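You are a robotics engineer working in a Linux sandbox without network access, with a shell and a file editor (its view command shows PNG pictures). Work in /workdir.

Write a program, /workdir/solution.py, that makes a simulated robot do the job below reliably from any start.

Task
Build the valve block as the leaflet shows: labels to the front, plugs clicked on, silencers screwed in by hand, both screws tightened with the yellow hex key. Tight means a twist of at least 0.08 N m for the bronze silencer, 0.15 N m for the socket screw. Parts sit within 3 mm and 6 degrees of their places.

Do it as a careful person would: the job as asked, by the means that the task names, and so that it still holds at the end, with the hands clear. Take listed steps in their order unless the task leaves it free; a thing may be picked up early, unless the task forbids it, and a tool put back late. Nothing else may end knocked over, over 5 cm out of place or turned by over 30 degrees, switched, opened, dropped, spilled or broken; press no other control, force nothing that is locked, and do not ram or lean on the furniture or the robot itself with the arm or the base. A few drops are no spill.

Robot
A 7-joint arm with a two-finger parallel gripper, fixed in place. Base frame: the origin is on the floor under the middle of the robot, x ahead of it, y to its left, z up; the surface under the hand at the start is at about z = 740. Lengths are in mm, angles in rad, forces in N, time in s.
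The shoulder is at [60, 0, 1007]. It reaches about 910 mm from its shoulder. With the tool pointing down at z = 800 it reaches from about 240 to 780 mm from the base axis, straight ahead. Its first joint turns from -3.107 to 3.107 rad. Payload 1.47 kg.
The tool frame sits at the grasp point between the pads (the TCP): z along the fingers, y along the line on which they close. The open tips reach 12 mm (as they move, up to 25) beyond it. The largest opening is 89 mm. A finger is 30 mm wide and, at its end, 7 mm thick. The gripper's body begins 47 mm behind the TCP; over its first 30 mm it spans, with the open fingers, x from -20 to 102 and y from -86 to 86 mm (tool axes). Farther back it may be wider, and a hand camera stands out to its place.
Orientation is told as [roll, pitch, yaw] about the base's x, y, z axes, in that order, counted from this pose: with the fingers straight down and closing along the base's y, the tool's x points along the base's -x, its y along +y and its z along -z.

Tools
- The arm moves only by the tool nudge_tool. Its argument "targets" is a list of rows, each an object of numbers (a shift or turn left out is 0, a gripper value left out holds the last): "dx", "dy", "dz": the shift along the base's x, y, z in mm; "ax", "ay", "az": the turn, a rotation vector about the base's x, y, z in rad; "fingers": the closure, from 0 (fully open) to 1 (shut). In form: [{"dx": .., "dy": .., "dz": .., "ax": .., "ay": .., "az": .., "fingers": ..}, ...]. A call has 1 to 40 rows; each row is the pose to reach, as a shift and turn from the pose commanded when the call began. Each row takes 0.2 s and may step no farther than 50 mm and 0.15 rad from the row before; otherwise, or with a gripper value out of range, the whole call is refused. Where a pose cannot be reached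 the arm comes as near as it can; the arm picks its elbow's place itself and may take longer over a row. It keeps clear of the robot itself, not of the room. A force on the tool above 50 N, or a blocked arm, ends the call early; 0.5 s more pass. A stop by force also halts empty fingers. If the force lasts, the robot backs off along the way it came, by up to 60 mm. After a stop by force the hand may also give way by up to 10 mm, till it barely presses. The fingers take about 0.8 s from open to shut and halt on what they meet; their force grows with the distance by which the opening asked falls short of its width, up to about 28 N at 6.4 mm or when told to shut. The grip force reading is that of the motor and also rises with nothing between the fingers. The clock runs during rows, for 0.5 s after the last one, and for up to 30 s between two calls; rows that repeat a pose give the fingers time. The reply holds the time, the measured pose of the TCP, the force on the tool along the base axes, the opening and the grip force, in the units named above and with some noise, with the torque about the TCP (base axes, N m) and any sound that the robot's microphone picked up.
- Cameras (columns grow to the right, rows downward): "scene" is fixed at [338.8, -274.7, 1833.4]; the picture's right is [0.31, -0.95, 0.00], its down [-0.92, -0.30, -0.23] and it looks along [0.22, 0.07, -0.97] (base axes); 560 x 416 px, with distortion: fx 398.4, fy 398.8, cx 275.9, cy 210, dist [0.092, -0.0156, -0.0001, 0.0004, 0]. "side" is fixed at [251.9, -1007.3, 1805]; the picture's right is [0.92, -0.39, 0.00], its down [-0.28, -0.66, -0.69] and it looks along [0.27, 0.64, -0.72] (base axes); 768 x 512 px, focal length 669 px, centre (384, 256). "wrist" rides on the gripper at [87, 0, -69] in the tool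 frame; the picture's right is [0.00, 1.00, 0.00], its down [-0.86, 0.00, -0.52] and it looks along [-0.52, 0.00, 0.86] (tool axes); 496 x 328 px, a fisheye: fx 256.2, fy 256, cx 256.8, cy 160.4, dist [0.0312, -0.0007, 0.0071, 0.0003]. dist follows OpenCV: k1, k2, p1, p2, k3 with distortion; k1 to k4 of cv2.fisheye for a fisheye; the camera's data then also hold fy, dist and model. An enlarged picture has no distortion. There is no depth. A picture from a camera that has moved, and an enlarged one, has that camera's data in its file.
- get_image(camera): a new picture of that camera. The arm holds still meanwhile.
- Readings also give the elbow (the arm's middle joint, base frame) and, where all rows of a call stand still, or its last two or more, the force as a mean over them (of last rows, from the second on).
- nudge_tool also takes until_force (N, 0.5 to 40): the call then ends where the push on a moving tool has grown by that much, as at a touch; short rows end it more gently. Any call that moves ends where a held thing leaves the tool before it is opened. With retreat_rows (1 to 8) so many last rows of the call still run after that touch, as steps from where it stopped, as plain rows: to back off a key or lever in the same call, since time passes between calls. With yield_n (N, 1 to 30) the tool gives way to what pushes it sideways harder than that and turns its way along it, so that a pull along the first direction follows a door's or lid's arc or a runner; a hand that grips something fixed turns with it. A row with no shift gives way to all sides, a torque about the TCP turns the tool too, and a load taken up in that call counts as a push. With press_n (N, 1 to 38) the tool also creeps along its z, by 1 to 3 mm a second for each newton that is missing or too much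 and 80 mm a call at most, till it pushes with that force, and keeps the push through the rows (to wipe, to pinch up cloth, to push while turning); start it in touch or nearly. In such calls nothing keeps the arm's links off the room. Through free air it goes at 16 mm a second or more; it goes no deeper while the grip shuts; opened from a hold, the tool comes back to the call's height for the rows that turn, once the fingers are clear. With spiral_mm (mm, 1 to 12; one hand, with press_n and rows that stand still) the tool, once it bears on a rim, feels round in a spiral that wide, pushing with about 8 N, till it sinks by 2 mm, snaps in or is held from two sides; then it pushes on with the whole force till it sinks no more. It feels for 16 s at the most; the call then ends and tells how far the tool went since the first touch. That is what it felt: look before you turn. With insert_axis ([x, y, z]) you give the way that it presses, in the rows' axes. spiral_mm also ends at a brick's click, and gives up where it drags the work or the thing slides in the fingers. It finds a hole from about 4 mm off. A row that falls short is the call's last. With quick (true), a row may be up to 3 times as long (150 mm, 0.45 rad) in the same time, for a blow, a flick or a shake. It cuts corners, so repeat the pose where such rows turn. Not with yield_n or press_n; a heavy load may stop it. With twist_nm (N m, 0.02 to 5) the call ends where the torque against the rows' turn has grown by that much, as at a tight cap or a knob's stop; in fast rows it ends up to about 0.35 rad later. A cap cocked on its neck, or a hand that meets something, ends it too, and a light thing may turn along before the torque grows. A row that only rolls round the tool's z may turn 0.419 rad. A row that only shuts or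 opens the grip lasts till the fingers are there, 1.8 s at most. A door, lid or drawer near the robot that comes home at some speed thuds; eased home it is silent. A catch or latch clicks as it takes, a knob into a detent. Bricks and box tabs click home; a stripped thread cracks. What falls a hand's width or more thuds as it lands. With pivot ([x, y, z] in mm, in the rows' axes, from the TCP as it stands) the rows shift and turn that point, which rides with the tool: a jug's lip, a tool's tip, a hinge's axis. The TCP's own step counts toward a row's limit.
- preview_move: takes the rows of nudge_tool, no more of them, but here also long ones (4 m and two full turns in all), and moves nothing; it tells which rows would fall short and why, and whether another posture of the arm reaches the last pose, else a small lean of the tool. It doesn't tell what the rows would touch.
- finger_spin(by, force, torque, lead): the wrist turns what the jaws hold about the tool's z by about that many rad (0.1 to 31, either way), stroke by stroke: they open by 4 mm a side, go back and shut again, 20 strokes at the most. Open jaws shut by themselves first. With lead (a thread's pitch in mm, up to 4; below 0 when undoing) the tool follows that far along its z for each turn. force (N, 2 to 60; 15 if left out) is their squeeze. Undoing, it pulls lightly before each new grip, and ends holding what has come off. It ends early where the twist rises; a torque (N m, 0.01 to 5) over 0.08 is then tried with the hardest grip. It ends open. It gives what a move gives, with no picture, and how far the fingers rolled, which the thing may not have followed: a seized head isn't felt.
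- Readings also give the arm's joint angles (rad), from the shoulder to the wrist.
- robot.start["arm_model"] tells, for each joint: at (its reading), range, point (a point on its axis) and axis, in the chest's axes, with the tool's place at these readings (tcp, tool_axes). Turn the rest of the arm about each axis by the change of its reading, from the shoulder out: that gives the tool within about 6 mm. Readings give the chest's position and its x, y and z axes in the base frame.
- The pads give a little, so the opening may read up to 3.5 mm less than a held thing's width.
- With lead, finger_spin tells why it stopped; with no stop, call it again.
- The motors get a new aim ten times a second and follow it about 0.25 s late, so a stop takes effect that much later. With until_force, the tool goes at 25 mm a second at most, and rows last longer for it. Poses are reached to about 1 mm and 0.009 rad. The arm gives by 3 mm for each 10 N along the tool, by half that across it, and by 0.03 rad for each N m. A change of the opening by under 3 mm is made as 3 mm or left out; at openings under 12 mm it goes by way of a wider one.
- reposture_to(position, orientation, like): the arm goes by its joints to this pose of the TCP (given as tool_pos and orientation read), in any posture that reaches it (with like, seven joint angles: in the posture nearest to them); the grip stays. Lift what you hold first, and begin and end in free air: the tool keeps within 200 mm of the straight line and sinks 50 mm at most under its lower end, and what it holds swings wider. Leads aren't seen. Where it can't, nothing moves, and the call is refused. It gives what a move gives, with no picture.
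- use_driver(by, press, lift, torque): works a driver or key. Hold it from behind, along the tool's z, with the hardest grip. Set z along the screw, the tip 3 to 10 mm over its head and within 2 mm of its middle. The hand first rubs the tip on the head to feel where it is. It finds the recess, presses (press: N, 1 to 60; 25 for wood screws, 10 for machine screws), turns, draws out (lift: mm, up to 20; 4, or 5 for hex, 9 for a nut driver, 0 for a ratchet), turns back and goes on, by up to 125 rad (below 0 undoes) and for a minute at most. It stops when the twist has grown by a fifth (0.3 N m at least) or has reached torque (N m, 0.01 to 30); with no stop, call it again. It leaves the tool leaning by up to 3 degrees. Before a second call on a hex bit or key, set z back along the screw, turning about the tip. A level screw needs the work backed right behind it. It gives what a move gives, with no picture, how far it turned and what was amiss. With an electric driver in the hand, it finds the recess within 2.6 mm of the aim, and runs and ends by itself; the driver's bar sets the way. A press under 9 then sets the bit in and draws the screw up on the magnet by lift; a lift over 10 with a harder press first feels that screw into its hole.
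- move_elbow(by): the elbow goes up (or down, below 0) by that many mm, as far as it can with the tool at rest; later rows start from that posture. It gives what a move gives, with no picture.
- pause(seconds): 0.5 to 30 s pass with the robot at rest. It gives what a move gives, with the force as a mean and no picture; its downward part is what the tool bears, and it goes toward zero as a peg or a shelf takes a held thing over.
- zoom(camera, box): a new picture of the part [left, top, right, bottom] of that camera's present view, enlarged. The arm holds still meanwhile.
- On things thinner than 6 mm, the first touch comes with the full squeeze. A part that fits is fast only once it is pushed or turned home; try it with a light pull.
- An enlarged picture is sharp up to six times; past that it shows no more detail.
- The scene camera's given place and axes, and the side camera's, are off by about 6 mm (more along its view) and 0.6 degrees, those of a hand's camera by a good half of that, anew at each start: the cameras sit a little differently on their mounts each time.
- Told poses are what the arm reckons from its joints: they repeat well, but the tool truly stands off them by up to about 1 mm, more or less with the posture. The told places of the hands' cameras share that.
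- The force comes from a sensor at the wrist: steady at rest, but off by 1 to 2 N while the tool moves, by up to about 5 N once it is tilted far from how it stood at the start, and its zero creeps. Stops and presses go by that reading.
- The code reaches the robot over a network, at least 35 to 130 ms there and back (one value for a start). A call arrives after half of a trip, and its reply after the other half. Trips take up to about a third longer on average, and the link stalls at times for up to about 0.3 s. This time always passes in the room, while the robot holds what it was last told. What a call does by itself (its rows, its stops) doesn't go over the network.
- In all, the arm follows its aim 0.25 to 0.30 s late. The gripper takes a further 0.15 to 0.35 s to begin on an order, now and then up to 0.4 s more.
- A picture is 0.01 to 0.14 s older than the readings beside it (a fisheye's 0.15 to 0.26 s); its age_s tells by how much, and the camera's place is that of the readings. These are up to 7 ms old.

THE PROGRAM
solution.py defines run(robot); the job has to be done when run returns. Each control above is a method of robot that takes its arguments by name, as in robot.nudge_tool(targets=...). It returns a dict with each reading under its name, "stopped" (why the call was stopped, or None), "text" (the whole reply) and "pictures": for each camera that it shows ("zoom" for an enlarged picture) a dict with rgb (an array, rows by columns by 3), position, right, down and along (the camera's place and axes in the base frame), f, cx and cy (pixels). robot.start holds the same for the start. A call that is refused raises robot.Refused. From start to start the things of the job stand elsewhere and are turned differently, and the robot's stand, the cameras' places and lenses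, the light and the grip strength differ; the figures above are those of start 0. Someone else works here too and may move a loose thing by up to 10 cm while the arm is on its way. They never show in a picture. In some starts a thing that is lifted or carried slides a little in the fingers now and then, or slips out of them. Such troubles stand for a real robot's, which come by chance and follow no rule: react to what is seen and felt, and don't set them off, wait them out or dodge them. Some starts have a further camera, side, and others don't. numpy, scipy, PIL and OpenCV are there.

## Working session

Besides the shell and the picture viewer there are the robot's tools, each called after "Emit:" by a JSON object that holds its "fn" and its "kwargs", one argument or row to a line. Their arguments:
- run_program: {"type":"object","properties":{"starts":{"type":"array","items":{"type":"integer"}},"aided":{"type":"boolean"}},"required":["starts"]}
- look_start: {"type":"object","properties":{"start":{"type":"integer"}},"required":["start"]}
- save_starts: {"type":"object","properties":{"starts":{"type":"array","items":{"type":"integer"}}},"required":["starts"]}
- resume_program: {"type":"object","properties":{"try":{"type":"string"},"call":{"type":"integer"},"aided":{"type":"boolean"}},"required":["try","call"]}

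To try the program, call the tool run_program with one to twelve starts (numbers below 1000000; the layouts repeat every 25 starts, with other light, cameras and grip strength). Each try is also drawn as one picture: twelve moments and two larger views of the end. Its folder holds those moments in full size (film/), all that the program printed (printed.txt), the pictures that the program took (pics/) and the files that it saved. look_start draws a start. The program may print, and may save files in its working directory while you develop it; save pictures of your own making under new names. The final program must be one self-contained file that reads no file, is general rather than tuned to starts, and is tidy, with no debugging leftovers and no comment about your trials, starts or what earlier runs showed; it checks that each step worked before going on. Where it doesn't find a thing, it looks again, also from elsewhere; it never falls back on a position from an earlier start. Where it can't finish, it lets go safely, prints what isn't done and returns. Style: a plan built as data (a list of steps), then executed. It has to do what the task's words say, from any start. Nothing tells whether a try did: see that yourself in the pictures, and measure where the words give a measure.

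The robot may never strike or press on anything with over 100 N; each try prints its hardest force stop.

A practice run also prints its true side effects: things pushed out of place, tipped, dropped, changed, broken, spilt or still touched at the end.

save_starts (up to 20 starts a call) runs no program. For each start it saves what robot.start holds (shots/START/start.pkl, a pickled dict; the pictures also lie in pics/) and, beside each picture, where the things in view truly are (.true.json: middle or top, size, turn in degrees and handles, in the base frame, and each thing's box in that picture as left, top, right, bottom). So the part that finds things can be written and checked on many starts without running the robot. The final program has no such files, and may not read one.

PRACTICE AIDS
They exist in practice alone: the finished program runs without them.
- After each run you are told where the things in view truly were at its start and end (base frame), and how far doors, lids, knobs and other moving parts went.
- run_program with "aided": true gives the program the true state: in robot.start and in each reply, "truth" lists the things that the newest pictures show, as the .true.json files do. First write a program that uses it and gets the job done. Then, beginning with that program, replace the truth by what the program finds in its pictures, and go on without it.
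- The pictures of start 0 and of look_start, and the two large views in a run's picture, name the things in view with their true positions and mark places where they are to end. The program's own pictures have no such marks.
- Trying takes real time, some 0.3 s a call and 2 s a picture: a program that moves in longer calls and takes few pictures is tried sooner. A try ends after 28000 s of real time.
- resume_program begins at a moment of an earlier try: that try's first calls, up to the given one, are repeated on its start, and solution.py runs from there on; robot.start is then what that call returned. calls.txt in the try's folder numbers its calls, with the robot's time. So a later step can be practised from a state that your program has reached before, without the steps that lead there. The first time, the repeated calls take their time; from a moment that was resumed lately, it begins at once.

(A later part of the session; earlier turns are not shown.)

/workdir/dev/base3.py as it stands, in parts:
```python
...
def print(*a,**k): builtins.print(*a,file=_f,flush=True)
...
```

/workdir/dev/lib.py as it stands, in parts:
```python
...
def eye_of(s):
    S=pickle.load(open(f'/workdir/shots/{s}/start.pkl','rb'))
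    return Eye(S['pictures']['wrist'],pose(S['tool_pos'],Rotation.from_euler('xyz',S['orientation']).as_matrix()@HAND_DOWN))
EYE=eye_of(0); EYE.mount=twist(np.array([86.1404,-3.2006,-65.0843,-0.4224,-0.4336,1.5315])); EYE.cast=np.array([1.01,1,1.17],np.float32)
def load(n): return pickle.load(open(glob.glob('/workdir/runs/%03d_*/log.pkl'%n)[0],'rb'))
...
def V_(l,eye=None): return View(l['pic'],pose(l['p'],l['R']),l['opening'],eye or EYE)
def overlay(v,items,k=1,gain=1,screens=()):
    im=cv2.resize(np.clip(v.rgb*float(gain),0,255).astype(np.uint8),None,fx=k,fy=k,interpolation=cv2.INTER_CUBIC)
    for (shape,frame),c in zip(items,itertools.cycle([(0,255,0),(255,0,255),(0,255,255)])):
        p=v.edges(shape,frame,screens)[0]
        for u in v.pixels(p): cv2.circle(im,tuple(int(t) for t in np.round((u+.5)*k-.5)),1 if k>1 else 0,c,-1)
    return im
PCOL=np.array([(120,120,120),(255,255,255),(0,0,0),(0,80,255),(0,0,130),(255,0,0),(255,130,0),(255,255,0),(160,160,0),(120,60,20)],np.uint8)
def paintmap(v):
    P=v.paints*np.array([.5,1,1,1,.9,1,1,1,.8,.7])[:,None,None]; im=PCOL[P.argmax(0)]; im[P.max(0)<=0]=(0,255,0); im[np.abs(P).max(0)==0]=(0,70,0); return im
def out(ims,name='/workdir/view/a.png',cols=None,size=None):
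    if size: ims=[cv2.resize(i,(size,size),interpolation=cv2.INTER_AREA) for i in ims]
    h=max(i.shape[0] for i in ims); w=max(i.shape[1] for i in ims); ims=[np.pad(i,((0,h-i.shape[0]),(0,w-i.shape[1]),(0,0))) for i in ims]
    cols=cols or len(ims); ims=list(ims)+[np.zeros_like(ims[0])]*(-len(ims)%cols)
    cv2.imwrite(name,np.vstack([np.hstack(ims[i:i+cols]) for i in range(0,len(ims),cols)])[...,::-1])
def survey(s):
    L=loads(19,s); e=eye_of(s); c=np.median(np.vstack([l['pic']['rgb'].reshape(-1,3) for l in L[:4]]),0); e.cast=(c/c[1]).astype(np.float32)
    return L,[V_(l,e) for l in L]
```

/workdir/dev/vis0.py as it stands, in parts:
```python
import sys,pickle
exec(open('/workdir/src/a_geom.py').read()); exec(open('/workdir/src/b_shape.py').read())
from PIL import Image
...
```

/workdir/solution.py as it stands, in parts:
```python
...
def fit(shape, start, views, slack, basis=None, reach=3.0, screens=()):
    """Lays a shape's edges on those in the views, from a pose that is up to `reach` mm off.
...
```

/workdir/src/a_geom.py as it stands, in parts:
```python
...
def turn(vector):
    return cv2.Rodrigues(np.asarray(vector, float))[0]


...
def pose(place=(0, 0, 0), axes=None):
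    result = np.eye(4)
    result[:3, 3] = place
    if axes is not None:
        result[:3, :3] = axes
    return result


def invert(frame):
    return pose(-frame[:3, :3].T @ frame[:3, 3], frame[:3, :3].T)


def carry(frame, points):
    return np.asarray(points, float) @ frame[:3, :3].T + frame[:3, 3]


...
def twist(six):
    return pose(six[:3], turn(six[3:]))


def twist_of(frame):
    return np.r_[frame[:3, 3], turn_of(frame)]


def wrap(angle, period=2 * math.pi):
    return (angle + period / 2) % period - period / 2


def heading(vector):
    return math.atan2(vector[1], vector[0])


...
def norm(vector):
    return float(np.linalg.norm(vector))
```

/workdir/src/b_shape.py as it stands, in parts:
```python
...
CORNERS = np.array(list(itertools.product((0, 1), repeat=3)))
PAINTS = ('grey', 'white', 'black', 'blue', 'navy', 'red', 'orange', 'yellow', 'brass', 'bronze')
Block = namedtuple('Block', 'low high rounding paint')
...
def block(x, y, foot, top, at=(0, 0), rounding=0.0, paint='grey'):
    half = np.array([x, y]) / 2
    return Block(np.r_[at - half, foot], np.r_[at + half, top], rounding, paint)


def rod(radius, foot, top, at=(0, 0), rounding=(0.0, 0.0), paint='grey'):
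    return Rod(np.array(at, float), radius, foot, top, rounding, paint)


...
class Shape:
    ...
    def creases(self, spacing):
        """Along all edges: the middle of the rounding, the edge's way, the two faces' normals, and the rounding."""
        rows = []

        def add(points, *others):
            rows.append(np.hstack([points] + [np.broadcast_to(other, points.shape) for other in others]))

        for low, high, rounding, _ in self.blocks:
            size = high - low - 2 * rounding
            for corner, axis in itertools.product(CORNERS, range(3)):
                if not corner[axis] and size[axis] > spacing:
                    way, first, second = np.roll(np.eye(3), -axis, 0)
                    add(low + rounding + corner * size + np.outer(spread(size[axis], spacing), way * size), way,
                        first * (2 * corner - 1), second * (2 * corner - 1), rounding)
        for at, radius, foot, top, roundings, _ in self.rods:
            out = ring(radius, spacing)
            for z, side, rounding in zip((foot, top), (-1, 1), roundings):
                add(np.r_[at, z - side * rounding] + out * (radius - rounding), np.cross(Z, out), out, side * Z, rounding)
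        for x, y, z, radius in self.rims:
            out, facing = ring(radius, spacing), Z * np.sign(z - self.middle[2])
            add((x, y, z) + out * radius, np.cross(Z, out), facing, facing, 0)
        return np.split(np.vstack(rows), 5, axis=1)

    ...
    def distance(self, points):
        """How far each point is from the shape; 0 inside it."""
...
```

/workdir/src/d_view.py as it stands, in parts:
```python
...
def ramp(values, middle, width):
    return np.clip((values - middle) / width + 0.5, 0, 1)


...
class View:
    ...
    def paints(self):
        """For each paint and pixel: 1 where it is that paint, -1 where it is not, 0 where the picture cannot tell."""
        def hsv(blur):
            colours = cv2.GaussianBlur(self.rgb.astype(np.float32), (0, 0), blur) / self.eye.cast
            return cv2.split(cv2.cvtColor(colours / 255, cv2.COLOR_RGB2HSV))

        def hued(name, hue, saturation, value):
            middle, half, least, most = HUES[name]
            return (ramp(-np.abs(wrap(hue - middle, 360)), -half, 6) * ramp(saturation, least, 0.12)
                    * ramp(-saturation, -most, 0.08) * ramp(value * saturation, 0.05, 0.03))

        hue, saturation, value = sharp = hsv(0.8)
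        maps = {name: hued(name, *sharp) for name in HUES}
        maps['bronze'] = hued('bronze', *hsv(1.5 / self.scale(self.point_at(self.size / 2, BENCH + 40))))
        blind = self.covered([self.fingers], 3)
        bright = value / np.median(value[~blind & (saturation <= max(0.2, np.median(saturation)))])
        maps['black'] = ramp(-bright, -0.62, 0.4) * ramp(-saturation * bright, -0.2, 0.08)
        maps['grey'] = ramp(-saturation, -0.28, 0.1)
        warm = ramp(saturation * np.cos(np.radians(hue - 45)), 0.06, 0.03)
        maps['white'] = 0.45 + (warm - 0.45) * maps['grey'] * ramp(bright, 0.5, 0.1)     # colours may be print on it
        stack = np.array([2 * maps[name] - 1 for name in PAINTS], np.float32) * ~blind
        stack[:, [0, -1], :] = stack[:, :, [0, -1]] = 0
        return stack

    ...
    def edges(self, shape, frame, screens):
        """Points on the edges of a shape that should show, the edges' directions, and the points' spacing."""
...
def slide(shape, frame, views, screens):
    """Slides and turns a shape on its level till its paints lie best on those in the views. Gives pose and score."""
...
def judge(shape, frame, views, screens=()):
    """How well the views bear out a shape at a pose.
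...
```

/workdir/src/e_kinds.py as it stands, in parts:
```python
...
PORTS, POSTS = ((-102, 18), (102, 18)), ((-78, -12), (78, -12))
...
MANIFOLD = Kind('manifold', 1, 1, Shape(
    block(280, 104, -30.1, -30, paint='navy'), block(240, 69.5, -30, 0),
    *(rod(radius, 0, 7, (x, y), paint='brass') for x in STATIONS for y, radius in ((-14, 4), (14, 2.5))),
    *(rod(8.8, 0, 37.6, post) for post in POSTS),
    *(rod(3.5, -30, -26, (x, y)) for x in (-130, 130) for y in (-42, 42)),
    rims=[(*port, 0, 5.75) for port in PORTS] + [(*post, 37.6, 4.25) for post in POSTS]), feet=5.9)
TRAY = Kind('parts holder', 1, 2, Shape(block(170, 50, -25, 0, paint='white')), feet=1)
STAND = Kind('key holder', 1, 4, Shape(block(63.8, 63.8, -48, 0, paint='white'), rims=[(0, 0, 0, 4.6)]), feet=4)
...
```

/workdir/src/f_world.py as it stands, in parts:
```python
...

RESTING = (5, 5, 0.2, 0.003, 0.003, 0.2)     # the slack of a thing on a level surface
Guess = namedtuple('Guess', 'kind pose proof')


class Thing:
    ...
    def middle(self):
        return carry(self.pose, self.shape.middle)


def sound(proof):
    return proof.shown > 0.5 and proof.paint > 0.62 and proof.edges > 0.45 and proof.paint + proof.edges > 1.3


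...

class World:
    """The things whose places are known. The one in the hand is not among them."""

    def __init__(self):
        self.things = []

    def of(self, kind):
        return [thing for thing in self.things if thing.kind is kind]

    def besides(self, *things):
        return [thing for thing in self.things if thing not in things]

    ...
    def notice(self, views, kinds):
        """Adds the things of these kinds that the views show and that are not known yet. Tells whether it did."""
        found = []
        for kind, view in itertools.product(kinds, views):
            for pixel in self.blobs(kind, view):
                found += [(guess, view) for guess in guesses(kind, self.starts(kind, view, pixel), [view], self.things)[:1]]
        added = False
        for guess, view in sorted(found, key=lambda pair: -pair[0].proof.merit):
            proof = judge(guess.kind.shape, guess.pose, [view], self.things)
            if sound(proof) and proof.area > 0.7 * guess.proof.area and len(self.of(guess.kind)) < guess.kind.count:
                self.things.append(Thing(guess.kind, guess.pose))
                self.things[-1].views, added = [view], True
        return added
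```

```bash
cd /workdir; python - <<'E'
s=open('/workdir/src/f_world.py').read()
s=s.replace('''RESTING = (5, 5, 0.2, 0.003, 0.003, 0.2)     # the slack of a thing on a level surface
''','''RESTING = (5, 5, 0.2, 0.003, 0.003, 0.2)        # the slack of a thing on a level surface
LOOSE = (8, 8, 8, 0.02, 0.02, 0.1)              # and of one seen by a camera that is not calibrated yet
''')
s=s.replace('''class World:
''','''def calibrate(eye, manifold, views):
    """Finds how the camera sits on the hand, and where the manifold stands, from views of it from several sides.

    Gives how far, in mm, the views still disagree.
    """
    told, shape = eye.mount, manifold.shape
    for reach in (5, 2):
        sightings, start = [], manifold.pose
        for view in views:
            frame = fit(shape, slide(shape, start, [view], ())[0] if reach > 2 else start, [view], LOOSE, reach=reach)
            points = view.edges(shape, frame, ())[0][::8]
            if judge(shape, frame, [view]).edges > 0.5:
                sightings.append((view, carry(invert(frame), points), view.pixels(points), view.scale(frame[:3, 3])))
        if len(sightings) < 3:
            return math.inf

        def misses(change):
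            eye.mount = told @ twist(change[:6])
            manifold.pose = start @ pose((*change[6:8], 0), turn(Z * change[8]))
            return np.concatenate([(view.pixels(carry(manifold.pose, points)) - pixels).ravel() * scale / math.sqrt(len(points))
                                   for view, points, pixels, scale in sightings])

        best = least_squares(lambda change: np.r_[misses(change) / 0.2, change[:3] / 4, change[3:6] / 0.007], np.zeros(9))
    return norm(misses(best.x)) / math.sqrt(len(sightings))


class World:
''')
s=s.replace('''            if sound(proof) and proof.area > 0.7 * guess.proof.area and len(self.of(guess.kind)) < guess.kind.count:
''','''            heart = carry(guess.pose, guess.kind.heart)
            alone = all(thing.shape.distance(carry(invert(thing.pose), [heart]))[0] > 2.5 for thing in self.things)
            if sound(proof) and proof.area > 0.7 * guess.proof.area and alone and self.lacks(guess.kind):
''')
s=s.replace('''    def besides(self''','''    def lacks(self, kind):
        return len(self.of(kind)) < kind.count

    def besides(self''')
open('/workdir/src/f_world.py','w').write(s)
E
cat > dev/r6.py <<'E'
exec(open('/workdir/dev/lib.py').read())
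import json
NAME={'air valve':VALVE,'blanking block':BLANK,'clamp bar':BAR,'indicator plug':PLUG,'bronze silencer':SILENCER,'socket screw':SCREW}
ims=[]
for s in map(int,sys.argv[1:]):
    L,V=survey(s); W=World(); W.notice(V[2:6],[MANIFOLD]); m=W.things[0]
    if m.pose[1,0]>0: print('flipped'); m.pose=m.pose@pose(axes=turn(Z*math.pi))
    e=V[0].eye; m0=e.mount
    r=calibrate(e,m,[v for v in V if judge(m.shape,m.pose,[v]).shown>.6]); print(s,'calib',round(r,2),twist_of(invert(m0)@e.mount).round(3))
    for kinds,vs in (([LEAFLET],[V[8]]),([TRAY,STAND],V[2:6]),(KINDS[4:9],V[2:6]),(KINDS[4:],V[2:6])):
        t=time.time(); W.notice(vs,[k for k in kinds if W.lacks(k)]); print(round(time.time()-t,1),end=' ')
    print('lacks',[k.name for k in KINDS if W.lacks(k)])
    T=json.load(open(f'shots/{s}/pics/000_scene.true.json'))['things']
    for th in W.things:
        p=judge(th.shape,th.pose,th.views,W.besides(th))
        c=[t for t in T if NAME.get(t['name']) is th.kind]
        e=min(c,key=lambda t:norm(th.middle-t['centre'])) if c else None
        dy=wrap(math.degrees(heading(th.pose[:,0]))-e['yaw'],360/th.kind.folds) if e and th.kind.folds and not e['tilt'] else 0
        if p.edges<.7 or p.paint<.75 or e and (norm(th.middle-e['centre'])>2.5 or abs(dy)>5 or abs(th.pose[2,2]-math.cos(math.radians(e['tilt'])))>.1):
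            print('  ',th.kind.name,th.middle.round(),round(math.degrees(heading(th.pose[:,0]))),round(th.pose[2,2],2),np.round(p,2),e and ((th.middle-e['centre']).round(),e['yaw'],e['tilt']))
E
(python dev/r6.py 0 1 2 3 4 5 > /tmp/a.txt &  python dev/r6.py 6 7 8 9 10 11 >/tmp/b.txt; wait); cat /tmp/a.txt /tmp/b.txt
```

```text
0 calib 0.33 [-2.376 -1.692  4.523 -0.004 -0.011  0.002]
0.2 0.5 14.3 2.3 lacks []
   plug [645.   8. 753.] 81 -0.96 [620.8    1.     0.98   0.92 200.1 ] (array([ 0., -2.,  0.]), -99.0, 0)
   silencer [ 553. -424.  778.] 12 1.0 [498.67   1.     0.88   0.95 209.23] (array([-1., -2.,  0.]), -101.0, 0)
flipped
1 calib 0.36 [-0.45  -0.122  4.963 -0.007 -0.008 -0.   ]
0.3 0.8 17.1 1.9 lacks []
   blanking block [655. 314. 757.] 39 1.0 [1758.16    1.      0.97    0.98  569.89] (array([ 0.,  0., -0.]), -142.0, 0)
   plug [723. 283. 753.] 111 -0.96 [732.23   1.     0.96   0.87 191.81] (array([ 1., -1.,  0.]), -64.0, 0)
   plug [541.  38. 753.] 143 -0.96 [738.77   1.     0.94   0.8  165.66] (array([ 2., -1.,  0.]), -124.0, 0)
   silencer [ 530. -322.  779.] 57 1.0 [539.14   1.     0.82   0.93 199.82] (array([ 0., -5.,  1.]), -107.0, 0)
   silencer [ 518. -361.  779.] 24 1.0 [555.46   1.     0.84   0.75 132.79] (array([-0., -4.,  1.]), -107.0, 0)
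   screw [666. 137. 746.] -17 0.15 [178.61   1.     0.91   0.84  78.77] (array([161., 535., -15.]), -107.0, 0)
2 calib 1.31 [-4.773 -3.071  5.102 -0.014  0.02   0.002]
0.2 1.0 13.8 2.2 lacks []
   manifold [639.  20. 780.] -90 1.0 [23567.07     1.       0.95     0.62  2676.22] None
   valve [683. 387. 760.] -84 1.0 [2162.47    1.      0.87    0.86  600.07] (array([-0., -5.,  0.]), -85.0, 0)
   valve [686. 273. 760.] -123 1.0 [1735.45    1.      0.89    0.82  510.2 ] (array([-2., -3.,  0.]), -123.0, 0)
   valve [735. 181. 760.] -49 1.0 [1728.27    1.      0.88    0.77  453.72] (array([-4., -1.,  0.]), -49.0, 0)
   blanking block [566. 463. 757.] 118 1.0 [2023.99    1.      0.94    0.88  417.5 ] (array([-0., -4., -0.]), 120.0, 0)
   plug [523. 204. 749.] 121 0.0 [554.69   1.     0.98   0.93 211.7 ] (array([-2., -2., -0.]), 28.0, 90)
   plug [665. 214. 753.] 82 -0.96 [594.88   1.     0.96   0.82 162.82] (array([-1., -7.,  0.]), -99.0, 0)
   silencer [ 578. -196.  778.] 29 1.0 [503.4    1.     0.77   0.81 146.84] (array([-0., -5.,  0.]), -77.0, 0)
   silencer [ 587. -240.  778.] 29 1.0 [584.88   1.     0.8    0.81 146.54] (array([-1., -8.,  0.]), -77.0, 0)
   screw [753. 173. 746.] 159 0.15 [216.64   1.     0.95   0.76  86.2 ] (array([156., 446., -15.]), -77.0, 0)
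3 calib 0.47 [ 0.725  0.948 -3.637  0.002  0.001  0.008]
0.3 0.9 17.9 1.9 lacks []
   valve [711. 272. 760.] 79 1.0 [2077.19    1.      0.93    0.97  672.92] (array([-1., -3.,  0.]), 81.0, 0)
   plug [604. 178. 753.] 94 -0.96 [624.22   1.     0.98   0.96 196.32] (array([ 1., -5.,  0.]), -80.0, 0)
   plug [519. -11. 750.] -114 -0.0 [713.28   1.     0.97   0.85 182.93] (array([-3.,  1.,  1.]), -19.0, 90)
   plug [550. 182. 753.] 72 -0.96 [672.96   1.     0.97   0.95 169.71] (array([-0., -4.,  0.]), -109.0, 0)
4 calib 0.35 [-0.537 -2.187 -3.524  0.002 -0.002 -0.001]
0.3 1.0 17.2 2.2 lacks []
   plug [701. 171. 749.] -61 0.0 [657.9    1.     0.93   0.81 181.2 ] (array([ 2.,  3., -4.]), -88.0, 0)
   plug [612. 217. 749.] -13 -0.0 [662.62   1.     0.92   0.71 143.93] (array([-1.,  4., -4.]), -114.0, 0)
   silencer [ 534. -218.  779.] 2 1.0 [590.99   1.     0.8    0.97 207.14] (array([-0., -6.,  1.]), -55.0, 0)
   silencer [ 557. -252.  779.] -5 1.0 [579.35   1.     0.81   0.93 192.07] (array([-1., -5.,  1.]), -55.0, 0)
6 calib 0.32 [ 2.484  3.893  1.361  0.005 -0.004  0.005]
0.2 0.9 15.6 1.8 lacks []
   plug [471.   4. 753.] 163 -0.96 [732.94   1.     0.93   0.78 154.99] (array([ 1., -1.,  0.]), -103.0, 0)
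   silencer [ 511. -333.  779.] 64 1.0 [527.47   1.     0.79   0.86 167.5 ] (array([-0., -3.,  1.]), -118.0, 0)
   silencer [ 492. -370.  779.] 21 1.0 [546.35   1.     0.8    0.74 125.08] (array([ 1., -3.,  1.]), -118.0, 0)
   screw [ 453. -442.  761.] -12 1.0 [164.77   1.     0.74   0.86  64.9 ] (array([ 1., -1.,  0.]), -118.0, 0)
   screw [178. 103. 746.] 180 0.15 [254.21   1.     1.     0.6   44.95] (array([-294.,  507.,  -15.]), -118.0, 0)
7 calib 0.4 [ 0.587  3.195  7.061 -0.001  0.006  0.004]
0.2 1.7 16.6 3.9 lacks ['leaflet']
   blanking block [645. 457. 757.] -91 1.0 [2021.96    1.      0.97    0.95  556.87] (array([-1.,  1., -0.]), 89.0, 0)
   plug [727. 355. 753.] 119 -0.96 [738.66   1.     0.97   0.93 210.96] (array([-1., -2.,  0.]), -61.0, 0)
   plug [547. 158. 753.] 89 -0.96 [590.99   1.     0.99   0.82 168.86] (array([-1., -5.,  0.]), -99.0, 0)
   plug [468. 159. 753.] 99 -0.96 [586.32   1.     1.     0.79 159.06] (array([ 0., -6.,  0.]), -83.0, 0)
   screw [580. 655. 746.] -68 0.15 [271.34   1.     0.92   0.66  62.35] (array([ 75., 909., -15.]), -75.0, 0)
flipped
8 calib 0.32 [ 1.266  2.145  2.622 -0.006  0.     0.008]
0.2 0.9 14.4 2.3 lacks []
   plug [509.  97. 753.] 102 -0.96 [617.52   1.     0.98   0.93 200.95] (array([ 0., -1.,  0.]), -75.0, 0)
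   plug [584. 134. 753.] 88 -0.96 [588.71   1.     1.     0.9  189.47] (array([-1., -2.,  0.]), -94.0, 0)
9 calib 0.33 [-1.007  1.551 -1.407  0.003 -0.001 -0.002]
0.6 1.1 12.1 2.0 lacks []
   plug [501.  78. 753.] 68 -0.96 [714.57   1.     0.97   0.9  197.78] (array([ 0., -3.,  0.]), -115.0, 0)
   plug [595. 293. 749.] -61 0.0 [607.98   1.     0.87   0.87 184.43] (array([ 3.,  1., -4.]), -93.0, 0)
   silencer [ 536. -262.  779.] 33 1.0 [571.49   1.     0.81   0.95 203.21] (array([-1., -4.,  1.]), -55.0, 0)
   silencer [ 560. -296.  779.] 12 1.0 [554.9    1.     0.83   0.95 200.36] (array([-1., -4.,  1.]), -55.0, 0)
flipped
10 calib 0.34 [ 0.226  0.705  6.964  0.002  0.008 -0.005]
0.3 0.8 16.7 1.3 lacks []
   blanking block [688. 256. 757.] 82 1.0 [2052.85    1.      0.98    0.94  499.05] (array([-0., -2., -0.]), -97.0, 0)
   plug [725.  44. 753.] 106 -0.96 [732.84   1.     0.95   0.95 213.9 ] (array([-1., -4.,  0.]), -67.0, 0)
   plug [655.  66. 750.] 117 0.0 [732.72   1.     0.96   0.93 208.71] (array([ 1., -2.,  1.]), -147.0, 90)
   plug [686. 212. 750.] 84 0.0 [675.65   1.     0.93   0.84 181.53] (array([ 0., -1., -3.]), -67.0, 0)
   silencer [ 499. -328.  778.] 48 1.0 [534.86   1.     0.79   0.86 170.88] (array([-0., -2.,  0.]), -74.0, 0)
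11 calib 0.38 [ 1.912 -0.805  0.485 -0.008 -0.006  0.001]
0.2 0.7 15.6 1.7 lacks []
   plug [560. 107. 753.] 113 -0.96 [691.85   1.     0.98   0.96 217.96] (array([ 0., -4.,  0.]), -66.0, 0)
   silencer [ 552. -242.  778.] 5 1.0 [581.     1.     0.79   0.93 194.15] (array([-0., -7.,  0.]), -56.0, 0)
   silencer [ 528. -207.  779.] 81 1.0 [595.06   1.     0.75   0.93 189.77] (array([ 0., -6.,  1.]), -56.0, 0)Traceback (most recent call last):
  File "/workdir/dev/r6.py", line 6, in <module>
    L,V=survey(s); W=World(); W.notice(V[2:6],[MANIFOLD]); m=W.things[0]
                                                             ~~~~~~~~^^^
IndexError: list index out of range
```

```bash
cd /workdir; cat > dev/r9.py <<'E'
exec(open('/workdir/dev/lib.py').read())
L=load(4)[:12]
for i,l in enumerate(L): print(i,l['tag'],np.round(l['p']),np.round(l['R'][:,2],2),round(l['pic']['f']))
for idx in (range(12),[0,2,4],[0,2,4,7],[6,7,10],[0,4,6,7,10],[1,3,6,10]):
    e=eye_of(0); e.cast=EYE.cast; m0=e.mount; V=[V_(l,e) for l in L]
    m=Thing(MANIFOLD,pose((642,-178,776),turn(Z*-1.56)))
    r=calibrate(e,m,[V[i] for i in idx]); print(list(idx),round(r,2),twist_of(invert(m0)@e.mount).round(3),twist_of(m.pose).round(3))
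    E=[]
    for v in V:
        f=fit(m.shape,m.pose,[v],RESTING,reach=2); E.append((f-m.pose)[:2,3]); 
    print(np.round(E,1).T)
print([round(judge(m.shape,fit(m.shape,m.pose,[v],LOOSE),[v]).edges,2) for v in V])
print(np.array([twist_of(invert(m.pose)@fit(m.shape,m.pose,[v],LOOSE)) for v in V]).round(3))
out([overlay(V[i],[(m.shape,fit(m.shape,m.pose,[V[i]],LOOSE))],2) for i in (0,7)])
E
python dev/r9.py
```

```text
0 man-90 [ 640. -130.  900.] [ 0.  0. -1.] 283
1 man-135 [ 661. -139.  901.] [-0.  0. -1.] 285
2 man180 [ 670. -160.  899.] [-0.01  0.   -1.  ] 282
3 man135 [ 661. -182.  900.] [-0. -0. -1.] 285
4 man90 [ 641. -190.  900.] [ 0. -0. -1.] 285
5 man45 [ 618. -181.  900.] [ 0.  0. -1.] 284
6 cl90 [655. -39. 850.] [-0. -0. -1.] 598
7 cl180 [635. -60. 850.] [ 0.  0. -1.] 599
8 cl180 [ 620. -161.  849.] [-0.  0. -1.] 596
9 cl180 [ 619. -260.  850.] [ 0.  0. -1.] 598
10 cl-90 [ 640. -280.  850.] [ 0.  0. -1.] 599
11 cl-90 [ 640. -179.  850.] [ 0.  0. -1.] 600
[0, 1, 2, 3, 4, 5, 6, 7, 8, 9, 10, 11] inf [  3.536 -20.544 -20.994  -0.109  -0.034  -0.03 ] [ 640.227 -181.998  776.       0.       0.      -1.551]
[[ 0.3 -0.1 -1.5 -0.1  0.   0.1  2.9 -0.3 -1.3 -2.6 -2.1 -0.6]
 [ 0.1  0.2  0.2  1.2  0.1  0.5 -1.5 -1.  -0.7 -0.2  1.1  0.5]]
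[0, 2, 4] inf [0. 0. 0. 0. 0. 0.] [ 642.   -178.    776.      0.      0.     -1.56]
[[ 2.4  2.  -0.4 -0.6 -1.2  1.4 -0.5 -1.9 -2.   0.6  1.2  2.2]
 [-1.3 -2.4 -0.6  0.  -0.2 -0.3 -1.5 -0.6  0.1  1.3 -1.8 -1.1]]
[0, 2, 4, 7] inf [0. 0. 0. 0. 0. 0.] [ 642.   -178.    776.      0.      0.     -1.56]
[[ 2.4  2.  -0.4 -0.6 -1.2  1.4 -0.5 -1.9 -2.   0.6  1.2  2.2]
 [-1.3 -2.4 -0.6  0.  -0.2 -0.3 -1.5 -0.6  0.1  1.3 -1.8 -1.1]]
[6, 7, 10] inf [0. 0. 0. 0. 0. 0.] [ 642.   -178.    776.      0.      0.     -1.56]
[[ 2.4  2.  -0.4 -0.6 -1.2  1.4 -0.5 -1.9 -2.   0.6  1.2  2.2]
 [-1.3 -2.4 -0.6  0.  -0.2 -0.3 -1.5 -0.6  0.1  1.3 -1.8 -1.1]]
[0, 4, 6, 7, 10] inf [0. 0. 0. 0. 0. 0.] [ 642.   -178.    776.      0.      0.     -1.56]
[[ 2.4  2.  -0.4 -0.6 -1.2  1.4 -0.5 -1.9 -2.   0.6  1.2  2.2]
 [-1.3 -2.4 -0.6  0.  -0.2 -0.3 -1.5 -0.6  0.1  1.3 -1.8 -1.1]]
[1, 3, 6, 10] inf [0. 0. 0. 0. 0. 0.] [ 642.   -178.    776.      0.      0.     -1.56]
[[ 2.4  2.  -0.4 -0.6 -1.2  1.4 -0.5 -1.9 -2.   0.6  1.2  2.2]
 [-1.3 -2.4 -0.6  0.  -0.2 -0.3 -1.5 -0.6  0.1  1.3 -1.8 -1.1]]
[np.float32(0.83), np.float32(0.62), np.float32(0.37), np.float32(0.49), np.float32(0.36), np.float32(0.37), np.float32(0.43), np.float32(0.41), np.float32(0.67), np.float32(0.34), np.float32(0.92), np.float32(0.86)]
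[[ 0.923  2.572  2.2    0.005  0.009 -0.002]
 [ 0.697  2.674  3.837  0.003  0.    -0.003]
 [ 1.049 -0.868 -0.495  0.002 -0.005  0.02 ]
 [-0.139 -1.898 -4.261 -0.047  0.009 -0.006]
 [-0.204 -1.172 -0.556 -0.01   0.003  0.003]
 [-0.028  0.795  1.741  0.005  0.005 -0.001]
 [ 2.717  0.675  4.43  -0.019 -0.011  0.001]
 [ 0.286 -1.17   2.593  0.002 -0.003 -0.005]
 [ 0.926 -0.989  4.678  0.011 -0.007 -0.005]
 [-0.82   0.175 -0.106 -0.062  0.014 -0.007]
 [ 1.146  1.54   3.889  0.007  0.003 -0.005]
 [ 0.148  2.688  2.915  0.008 -0.003 -0.001]]
```

View /workdir/view/a.png

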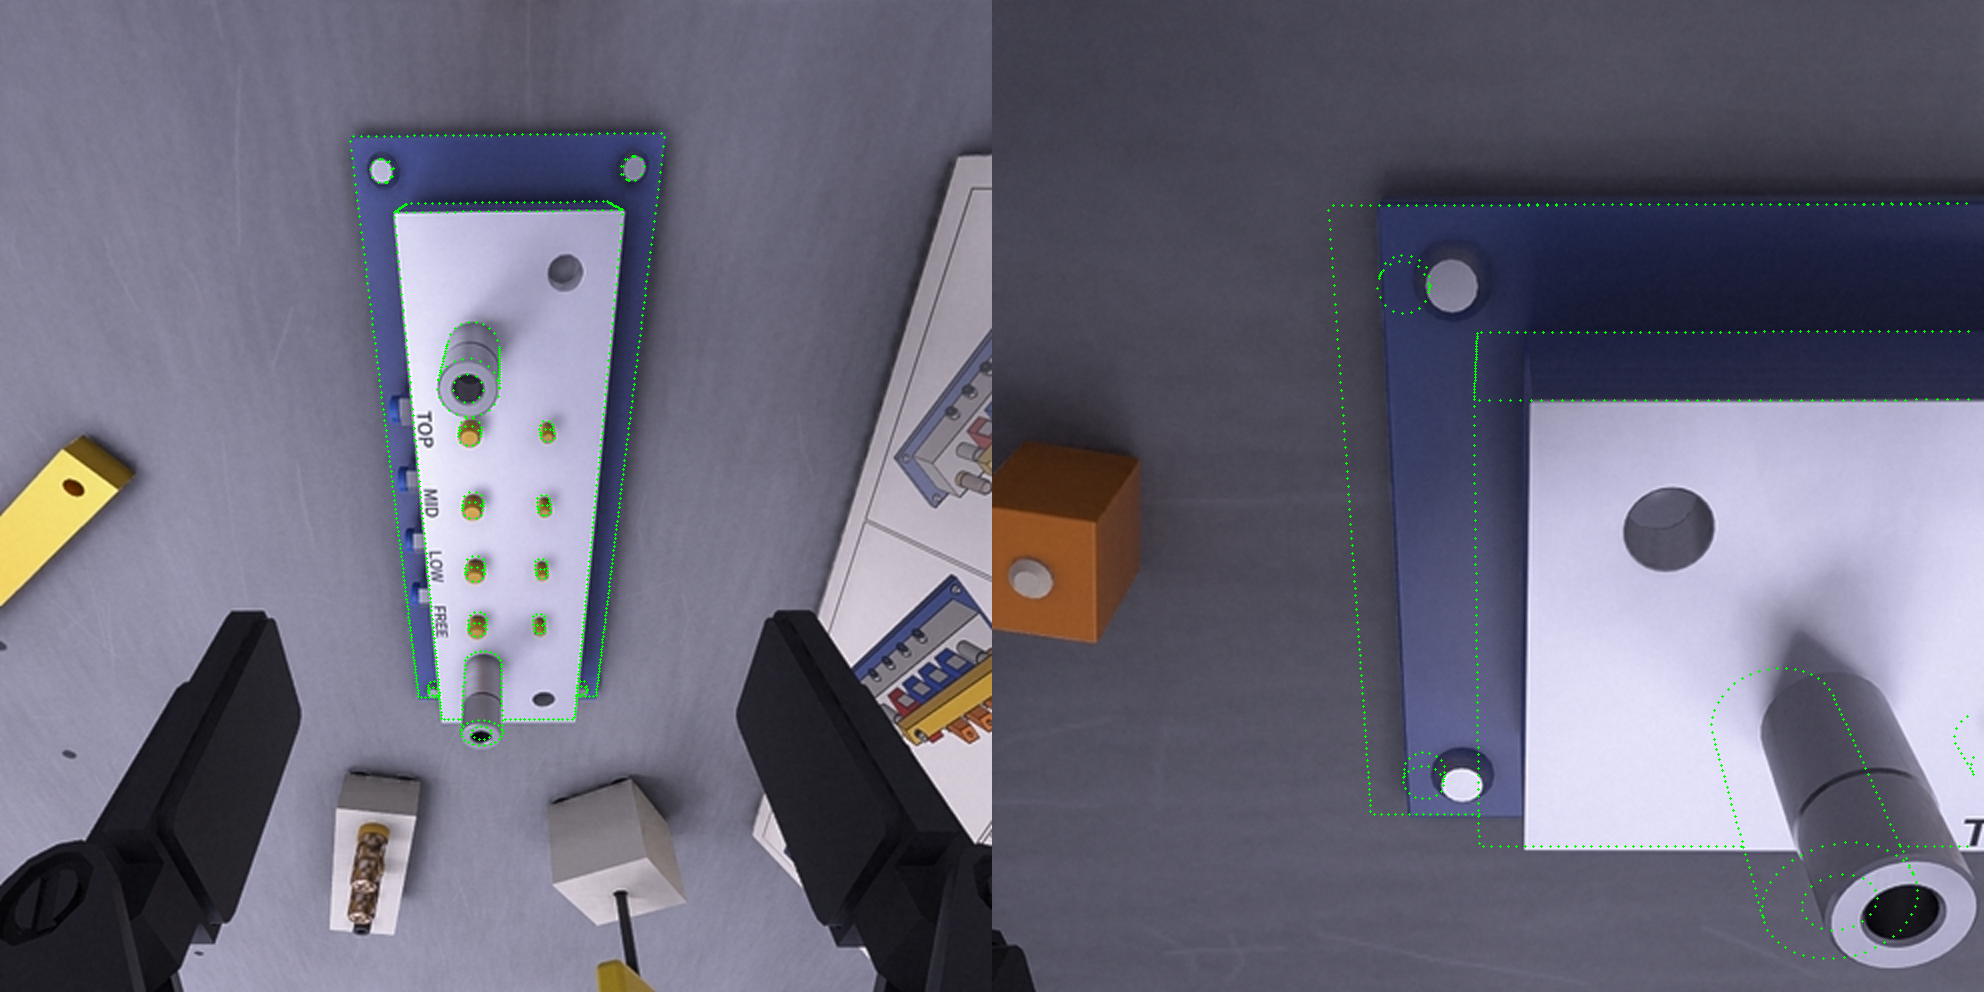

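```bash
cd /workdir; python - <<'E'
def sub(f,a,b):
    s=open('/workdir/src/'+f).read(); assert a in s,a; open('/workdir/src/'+f,'w').write(s.replace(a,b))
sub('b_shape.py',"Z * np.sign(z - self.middle[2])","Z if z > self.hull[:, 2].min() else -Z")
sub('b_shape.py',"PAINTS = ('grey', 'white', 'black', 'blue', 'navy', 'red', 'orange', 'yellow', 'brass', 'bronze')","PAINTS = ('grey', 'white', 'black', 'blue', 'navy', 'red', 'orange', 'yellow', 'brass', 'bronze', 'mirror')")
sub('d_view.py',"        warm = ramp(","        maps['mirror'] = np.full_like(value, 0.6)\n        warm = ramp(")
sub('e_kinds.py',"block(240, 69.5, -30, 0),","block(240, 69.5, -30, -0.05, paint='mirror'), block(240, 69.5, -0.05, 0),")
sub('e_kinds.py',"""    *(rod(3.5, -30, -26, (x, y)) for x in (-130, 130) for y in (-42, 42)),
    rims=[(*port, 0, 5.75) for port in PORTS] + [(*post, 37.6, 4.25) for post in POSTS])""","""    rims=[(*port, 0, 5.75) for port in PORTS] + [(*post, 37.6, 4.25) for post in POSTS]
    + [(x, y, -26, 3.4) for x in (-130, 130) for y in (-42, 42)])""")
E
sed -i 's/,(120,60,20)\],np.uint8)/,(120,60,20),(0,0,0)],np.uint8)/; s/\.8,\.7\])/.8,.7,0.01])/' dev/lib.py
python dev/r9.py | tail -n +13 | cut -c1-200
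```

```text
[0, 1, 2, 3, 4, 5, 6, 7, 8, 9, 10, 11] inf [ 54.005  16.665 -50.659  -0.002  -0.244  -0.09 ] [ 633.095 -197.236  776.       0.       0.      -1.531]
[[ 0.2 -1.8 -1.4 -0.3  0.5 -0.  -3.2 -2.7 -0.3 -0.6  0.8 -0.2]
 [ 0.9 -1.6  2.5  0.6 -0.5  0.6 -0.9 -0.6  0.6 -0.8  0.5 -0.3]]
[0, 2, 4] inf [0. 0. 0. 0. 0. 0.] [ 642.   -178.    776.      0.      0.     -1.56]
[[ 2.6  1.8 -0.7  0.6 -1.1  1.4 -0.5 -2.  -2.1  0.6  1.2  2.4]
 [-2.1 -2.7 -1.3 -0.1 -0.2 -0.5 -1.6 -0.8  0.1  1.3 -2.1 -1.2]]
[0, 2, 4, 7] inf [0. 0. 0. 0. 0. 0.] [ 642.   -178.    776.      0.      0.     -1.56]
[[ 2.6  1.8 -0.7  0.6 -1.1  1.4 -0.5 -2.  -2.1  0.6  1.2  2.4]
 [-2.1 -2.7 -1.3 -0.1 -0.2 -0.5 -1.6 -0.8  0.1  1.3 -2.1 -1.2]]
[6, 7, 10] inf [0. 0. 0. 0. 0. 0.] [ 642.   -178.    776.      0.      0.     -1.56]
[[ 2.6  1.8 -0.7  0.6 -1.1  1.4 -0.5 -2.  -2.1  0.6  1.2  2.4]
 [-2.1 -2.7 -1.3 -0.1 -0.2 -0.5 -1.6 -0.8  0.1  1.3 -2.1 -1.2]]
[0, 4, 6, 7, 10] inf [0. 0. 0. 0. 0. 0.] [ 642.   -178.    776.      0.      0.     -1.56]
[[ 2.6  1.8 -0.7  0.6 -1.1  1.4 -0.5 -2.  -2.1  0.6  1.2  2.4]
 [-2.1 -2.7 -1.3 -0.1 -0.2 -0.5 -1.6 -0.8  0.1  1.3 -2.1 -1.2]]
[1, 3, 6, 10] inf [ -9.413 -21.294   8.943  -0.147   0.05   -0.089] [ 635.554 -205.429  776.       0.       0.      -1.46 ]
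[[ 0.2  1.4 -1.4  0.1  0.9  0.1  0.7  0.4  2.7  1.7 -0.8  1.8]
 [ 0.4  0.5 -0.7 -0.6  0.7 -0.4  0.7 -0.6  0.2  1.8 -1.1 -0.3]]
[np.float32(0.17), np.float32(0.31), np.float32(0.49), np.float32(0.28), np.float32(0.49), np.float32(0.18), np.float32(0.2), np.float32(0.24), np.float32(0.45), np.float32(0.36), np.float32(0.51), np
[[  0.543  -0.165  -2.249   0.01    0.002  -0.003]
 [ -1.933   3.047   2.37   -0.022   0.006  -0.01 ]
 [  0.611  -0.099   2.723  -0.012  -0.004   0.005]
 [  0.042  -1.063  -2.108  -0.044   0.006  -0.011]
 [ -0.518   1.773   1.432  -0.001   0.044  -0.02 ]
 [ -0.633   0.223  -1.681  -0.065   0.002   0.002]
 [  0.791  -2.234   5.061   0.089  -0.008  -0.019]
 [  1.126   1.79   -2.416  -0.033   0.018   0.   ]
 [  1.598   2.101  -0.85    0.02    0.005  -0.003]
 [  1.747   1.277   0.387  -0.069  -0.038   0.009]
 [  3.106   0.157 -11.459  -0.011  -0.138  -0.003]
 [  2.632   1.234   0.23    0.037  -0.046   0.026]]
```

```bash
cd /workdir; cat > dev/r10.py <<'E'
exec(open('/workdir/dev/lib.py').read())
L=load(4)[:12]
e=eye_of(0); e.cast=EYE.cast; V=[V_(l,e) for l in L]; sh=MANIFOLD.shape; P=pose((642,-178,776),turn(Z*-1.56))
ims=[]
for v in V:
    a=slide(sh,P,[v],())[0]; f=fit(sh,a,[v],LOOSE,reach=5)
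    print(twist_of(invert(P)@a).round(2),twist_of(invert(P)@f).round(2),np.round(judge(sh,f,[v]),2))
    ims.append((paintmap(v),overlay(v,[(sh,a),(sh,f)])))
out([i for k in (2,4,7) for i in ims[k]],cols=3)
E
python dev/r10.py
```

```text
[2.42 2.37 0.   0.   0.   0.01] [ 0.81  2.65  3.88  0.01  0.01 -0.  ] [20085.66     1.       0.99     0.94  4639.48]
[3.22 3.16 0.   0.   0.   0.  ] [ 4.69  2.59  3.98  0.01 -0.   -0.  ] [19836.25     0.98     0.96     0.96  4632.25]
[-24.71   1.86   0.     0.     0.     0.01] [-24.97   1.31   3.28   0.12   0.    -0.01] [19379.9      1.       0.89     0.5   1488.3 ]
[38.2  -7.59  0.    0.    0.   -0.  ] [38.49 -4.8   4.34 -0.01 -0.   -0.01] [18797.53     0.99     0.91     0.66  2520.75]
[64.48 24.83  0.    0.    0.   -1.26] [65.68 25.29 -1.86 -0.03  0.03 -1.25] [17485.09     0.98     0.75     0.09 -1240.83]
[ 0.7  -9.18  0.    0.    0.    0.01] [-0.69 -6.62  3.57 -0.01  0.   -0.  ] [18869.57     1.       0.95     0.96  4711.63]
[-121.35  -10.65    0.      0.      0.      0.81] [-121.93  -11.79   -3.79   -0.01    0.08    0.84] [10298.04     0.61     0.78     0.07  -406.37]
[-140.34    3.51    0.      0.      0.     -0.17] [-142.2     2.45   -4.59    0.     -0.03   -0.13] [11214.33     0.65     0.81     0.15  -362.69]
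[-25.53  -0.92   0.     0.     0.     0.05] [-24.65  -0.87   4.51   0.01  -0.01  -0.01] [9513.84    0.59    0.96    0.88 1914.68]
[114.02  -3.23   0.     0.     0.     0.06] [115.37  -2.27   5.4    0.01  -0.01  -0.01] [10126.27     0.61     0.89     0.6   1082.54]
[35.1   0.82  0.    0.    0.   -0.  ] [33.    1.49  4.09  0.    0.01 -0.  ] [7388.74    0.5     0.97    0.54  794.39]
[-63.39   2.28   0.     0.     0.    -0.  ] [-64.18   3.04   3.69   0.     0.01  -0.  ] [8046.04    0.54    0.98    0.71 1351.04]
```

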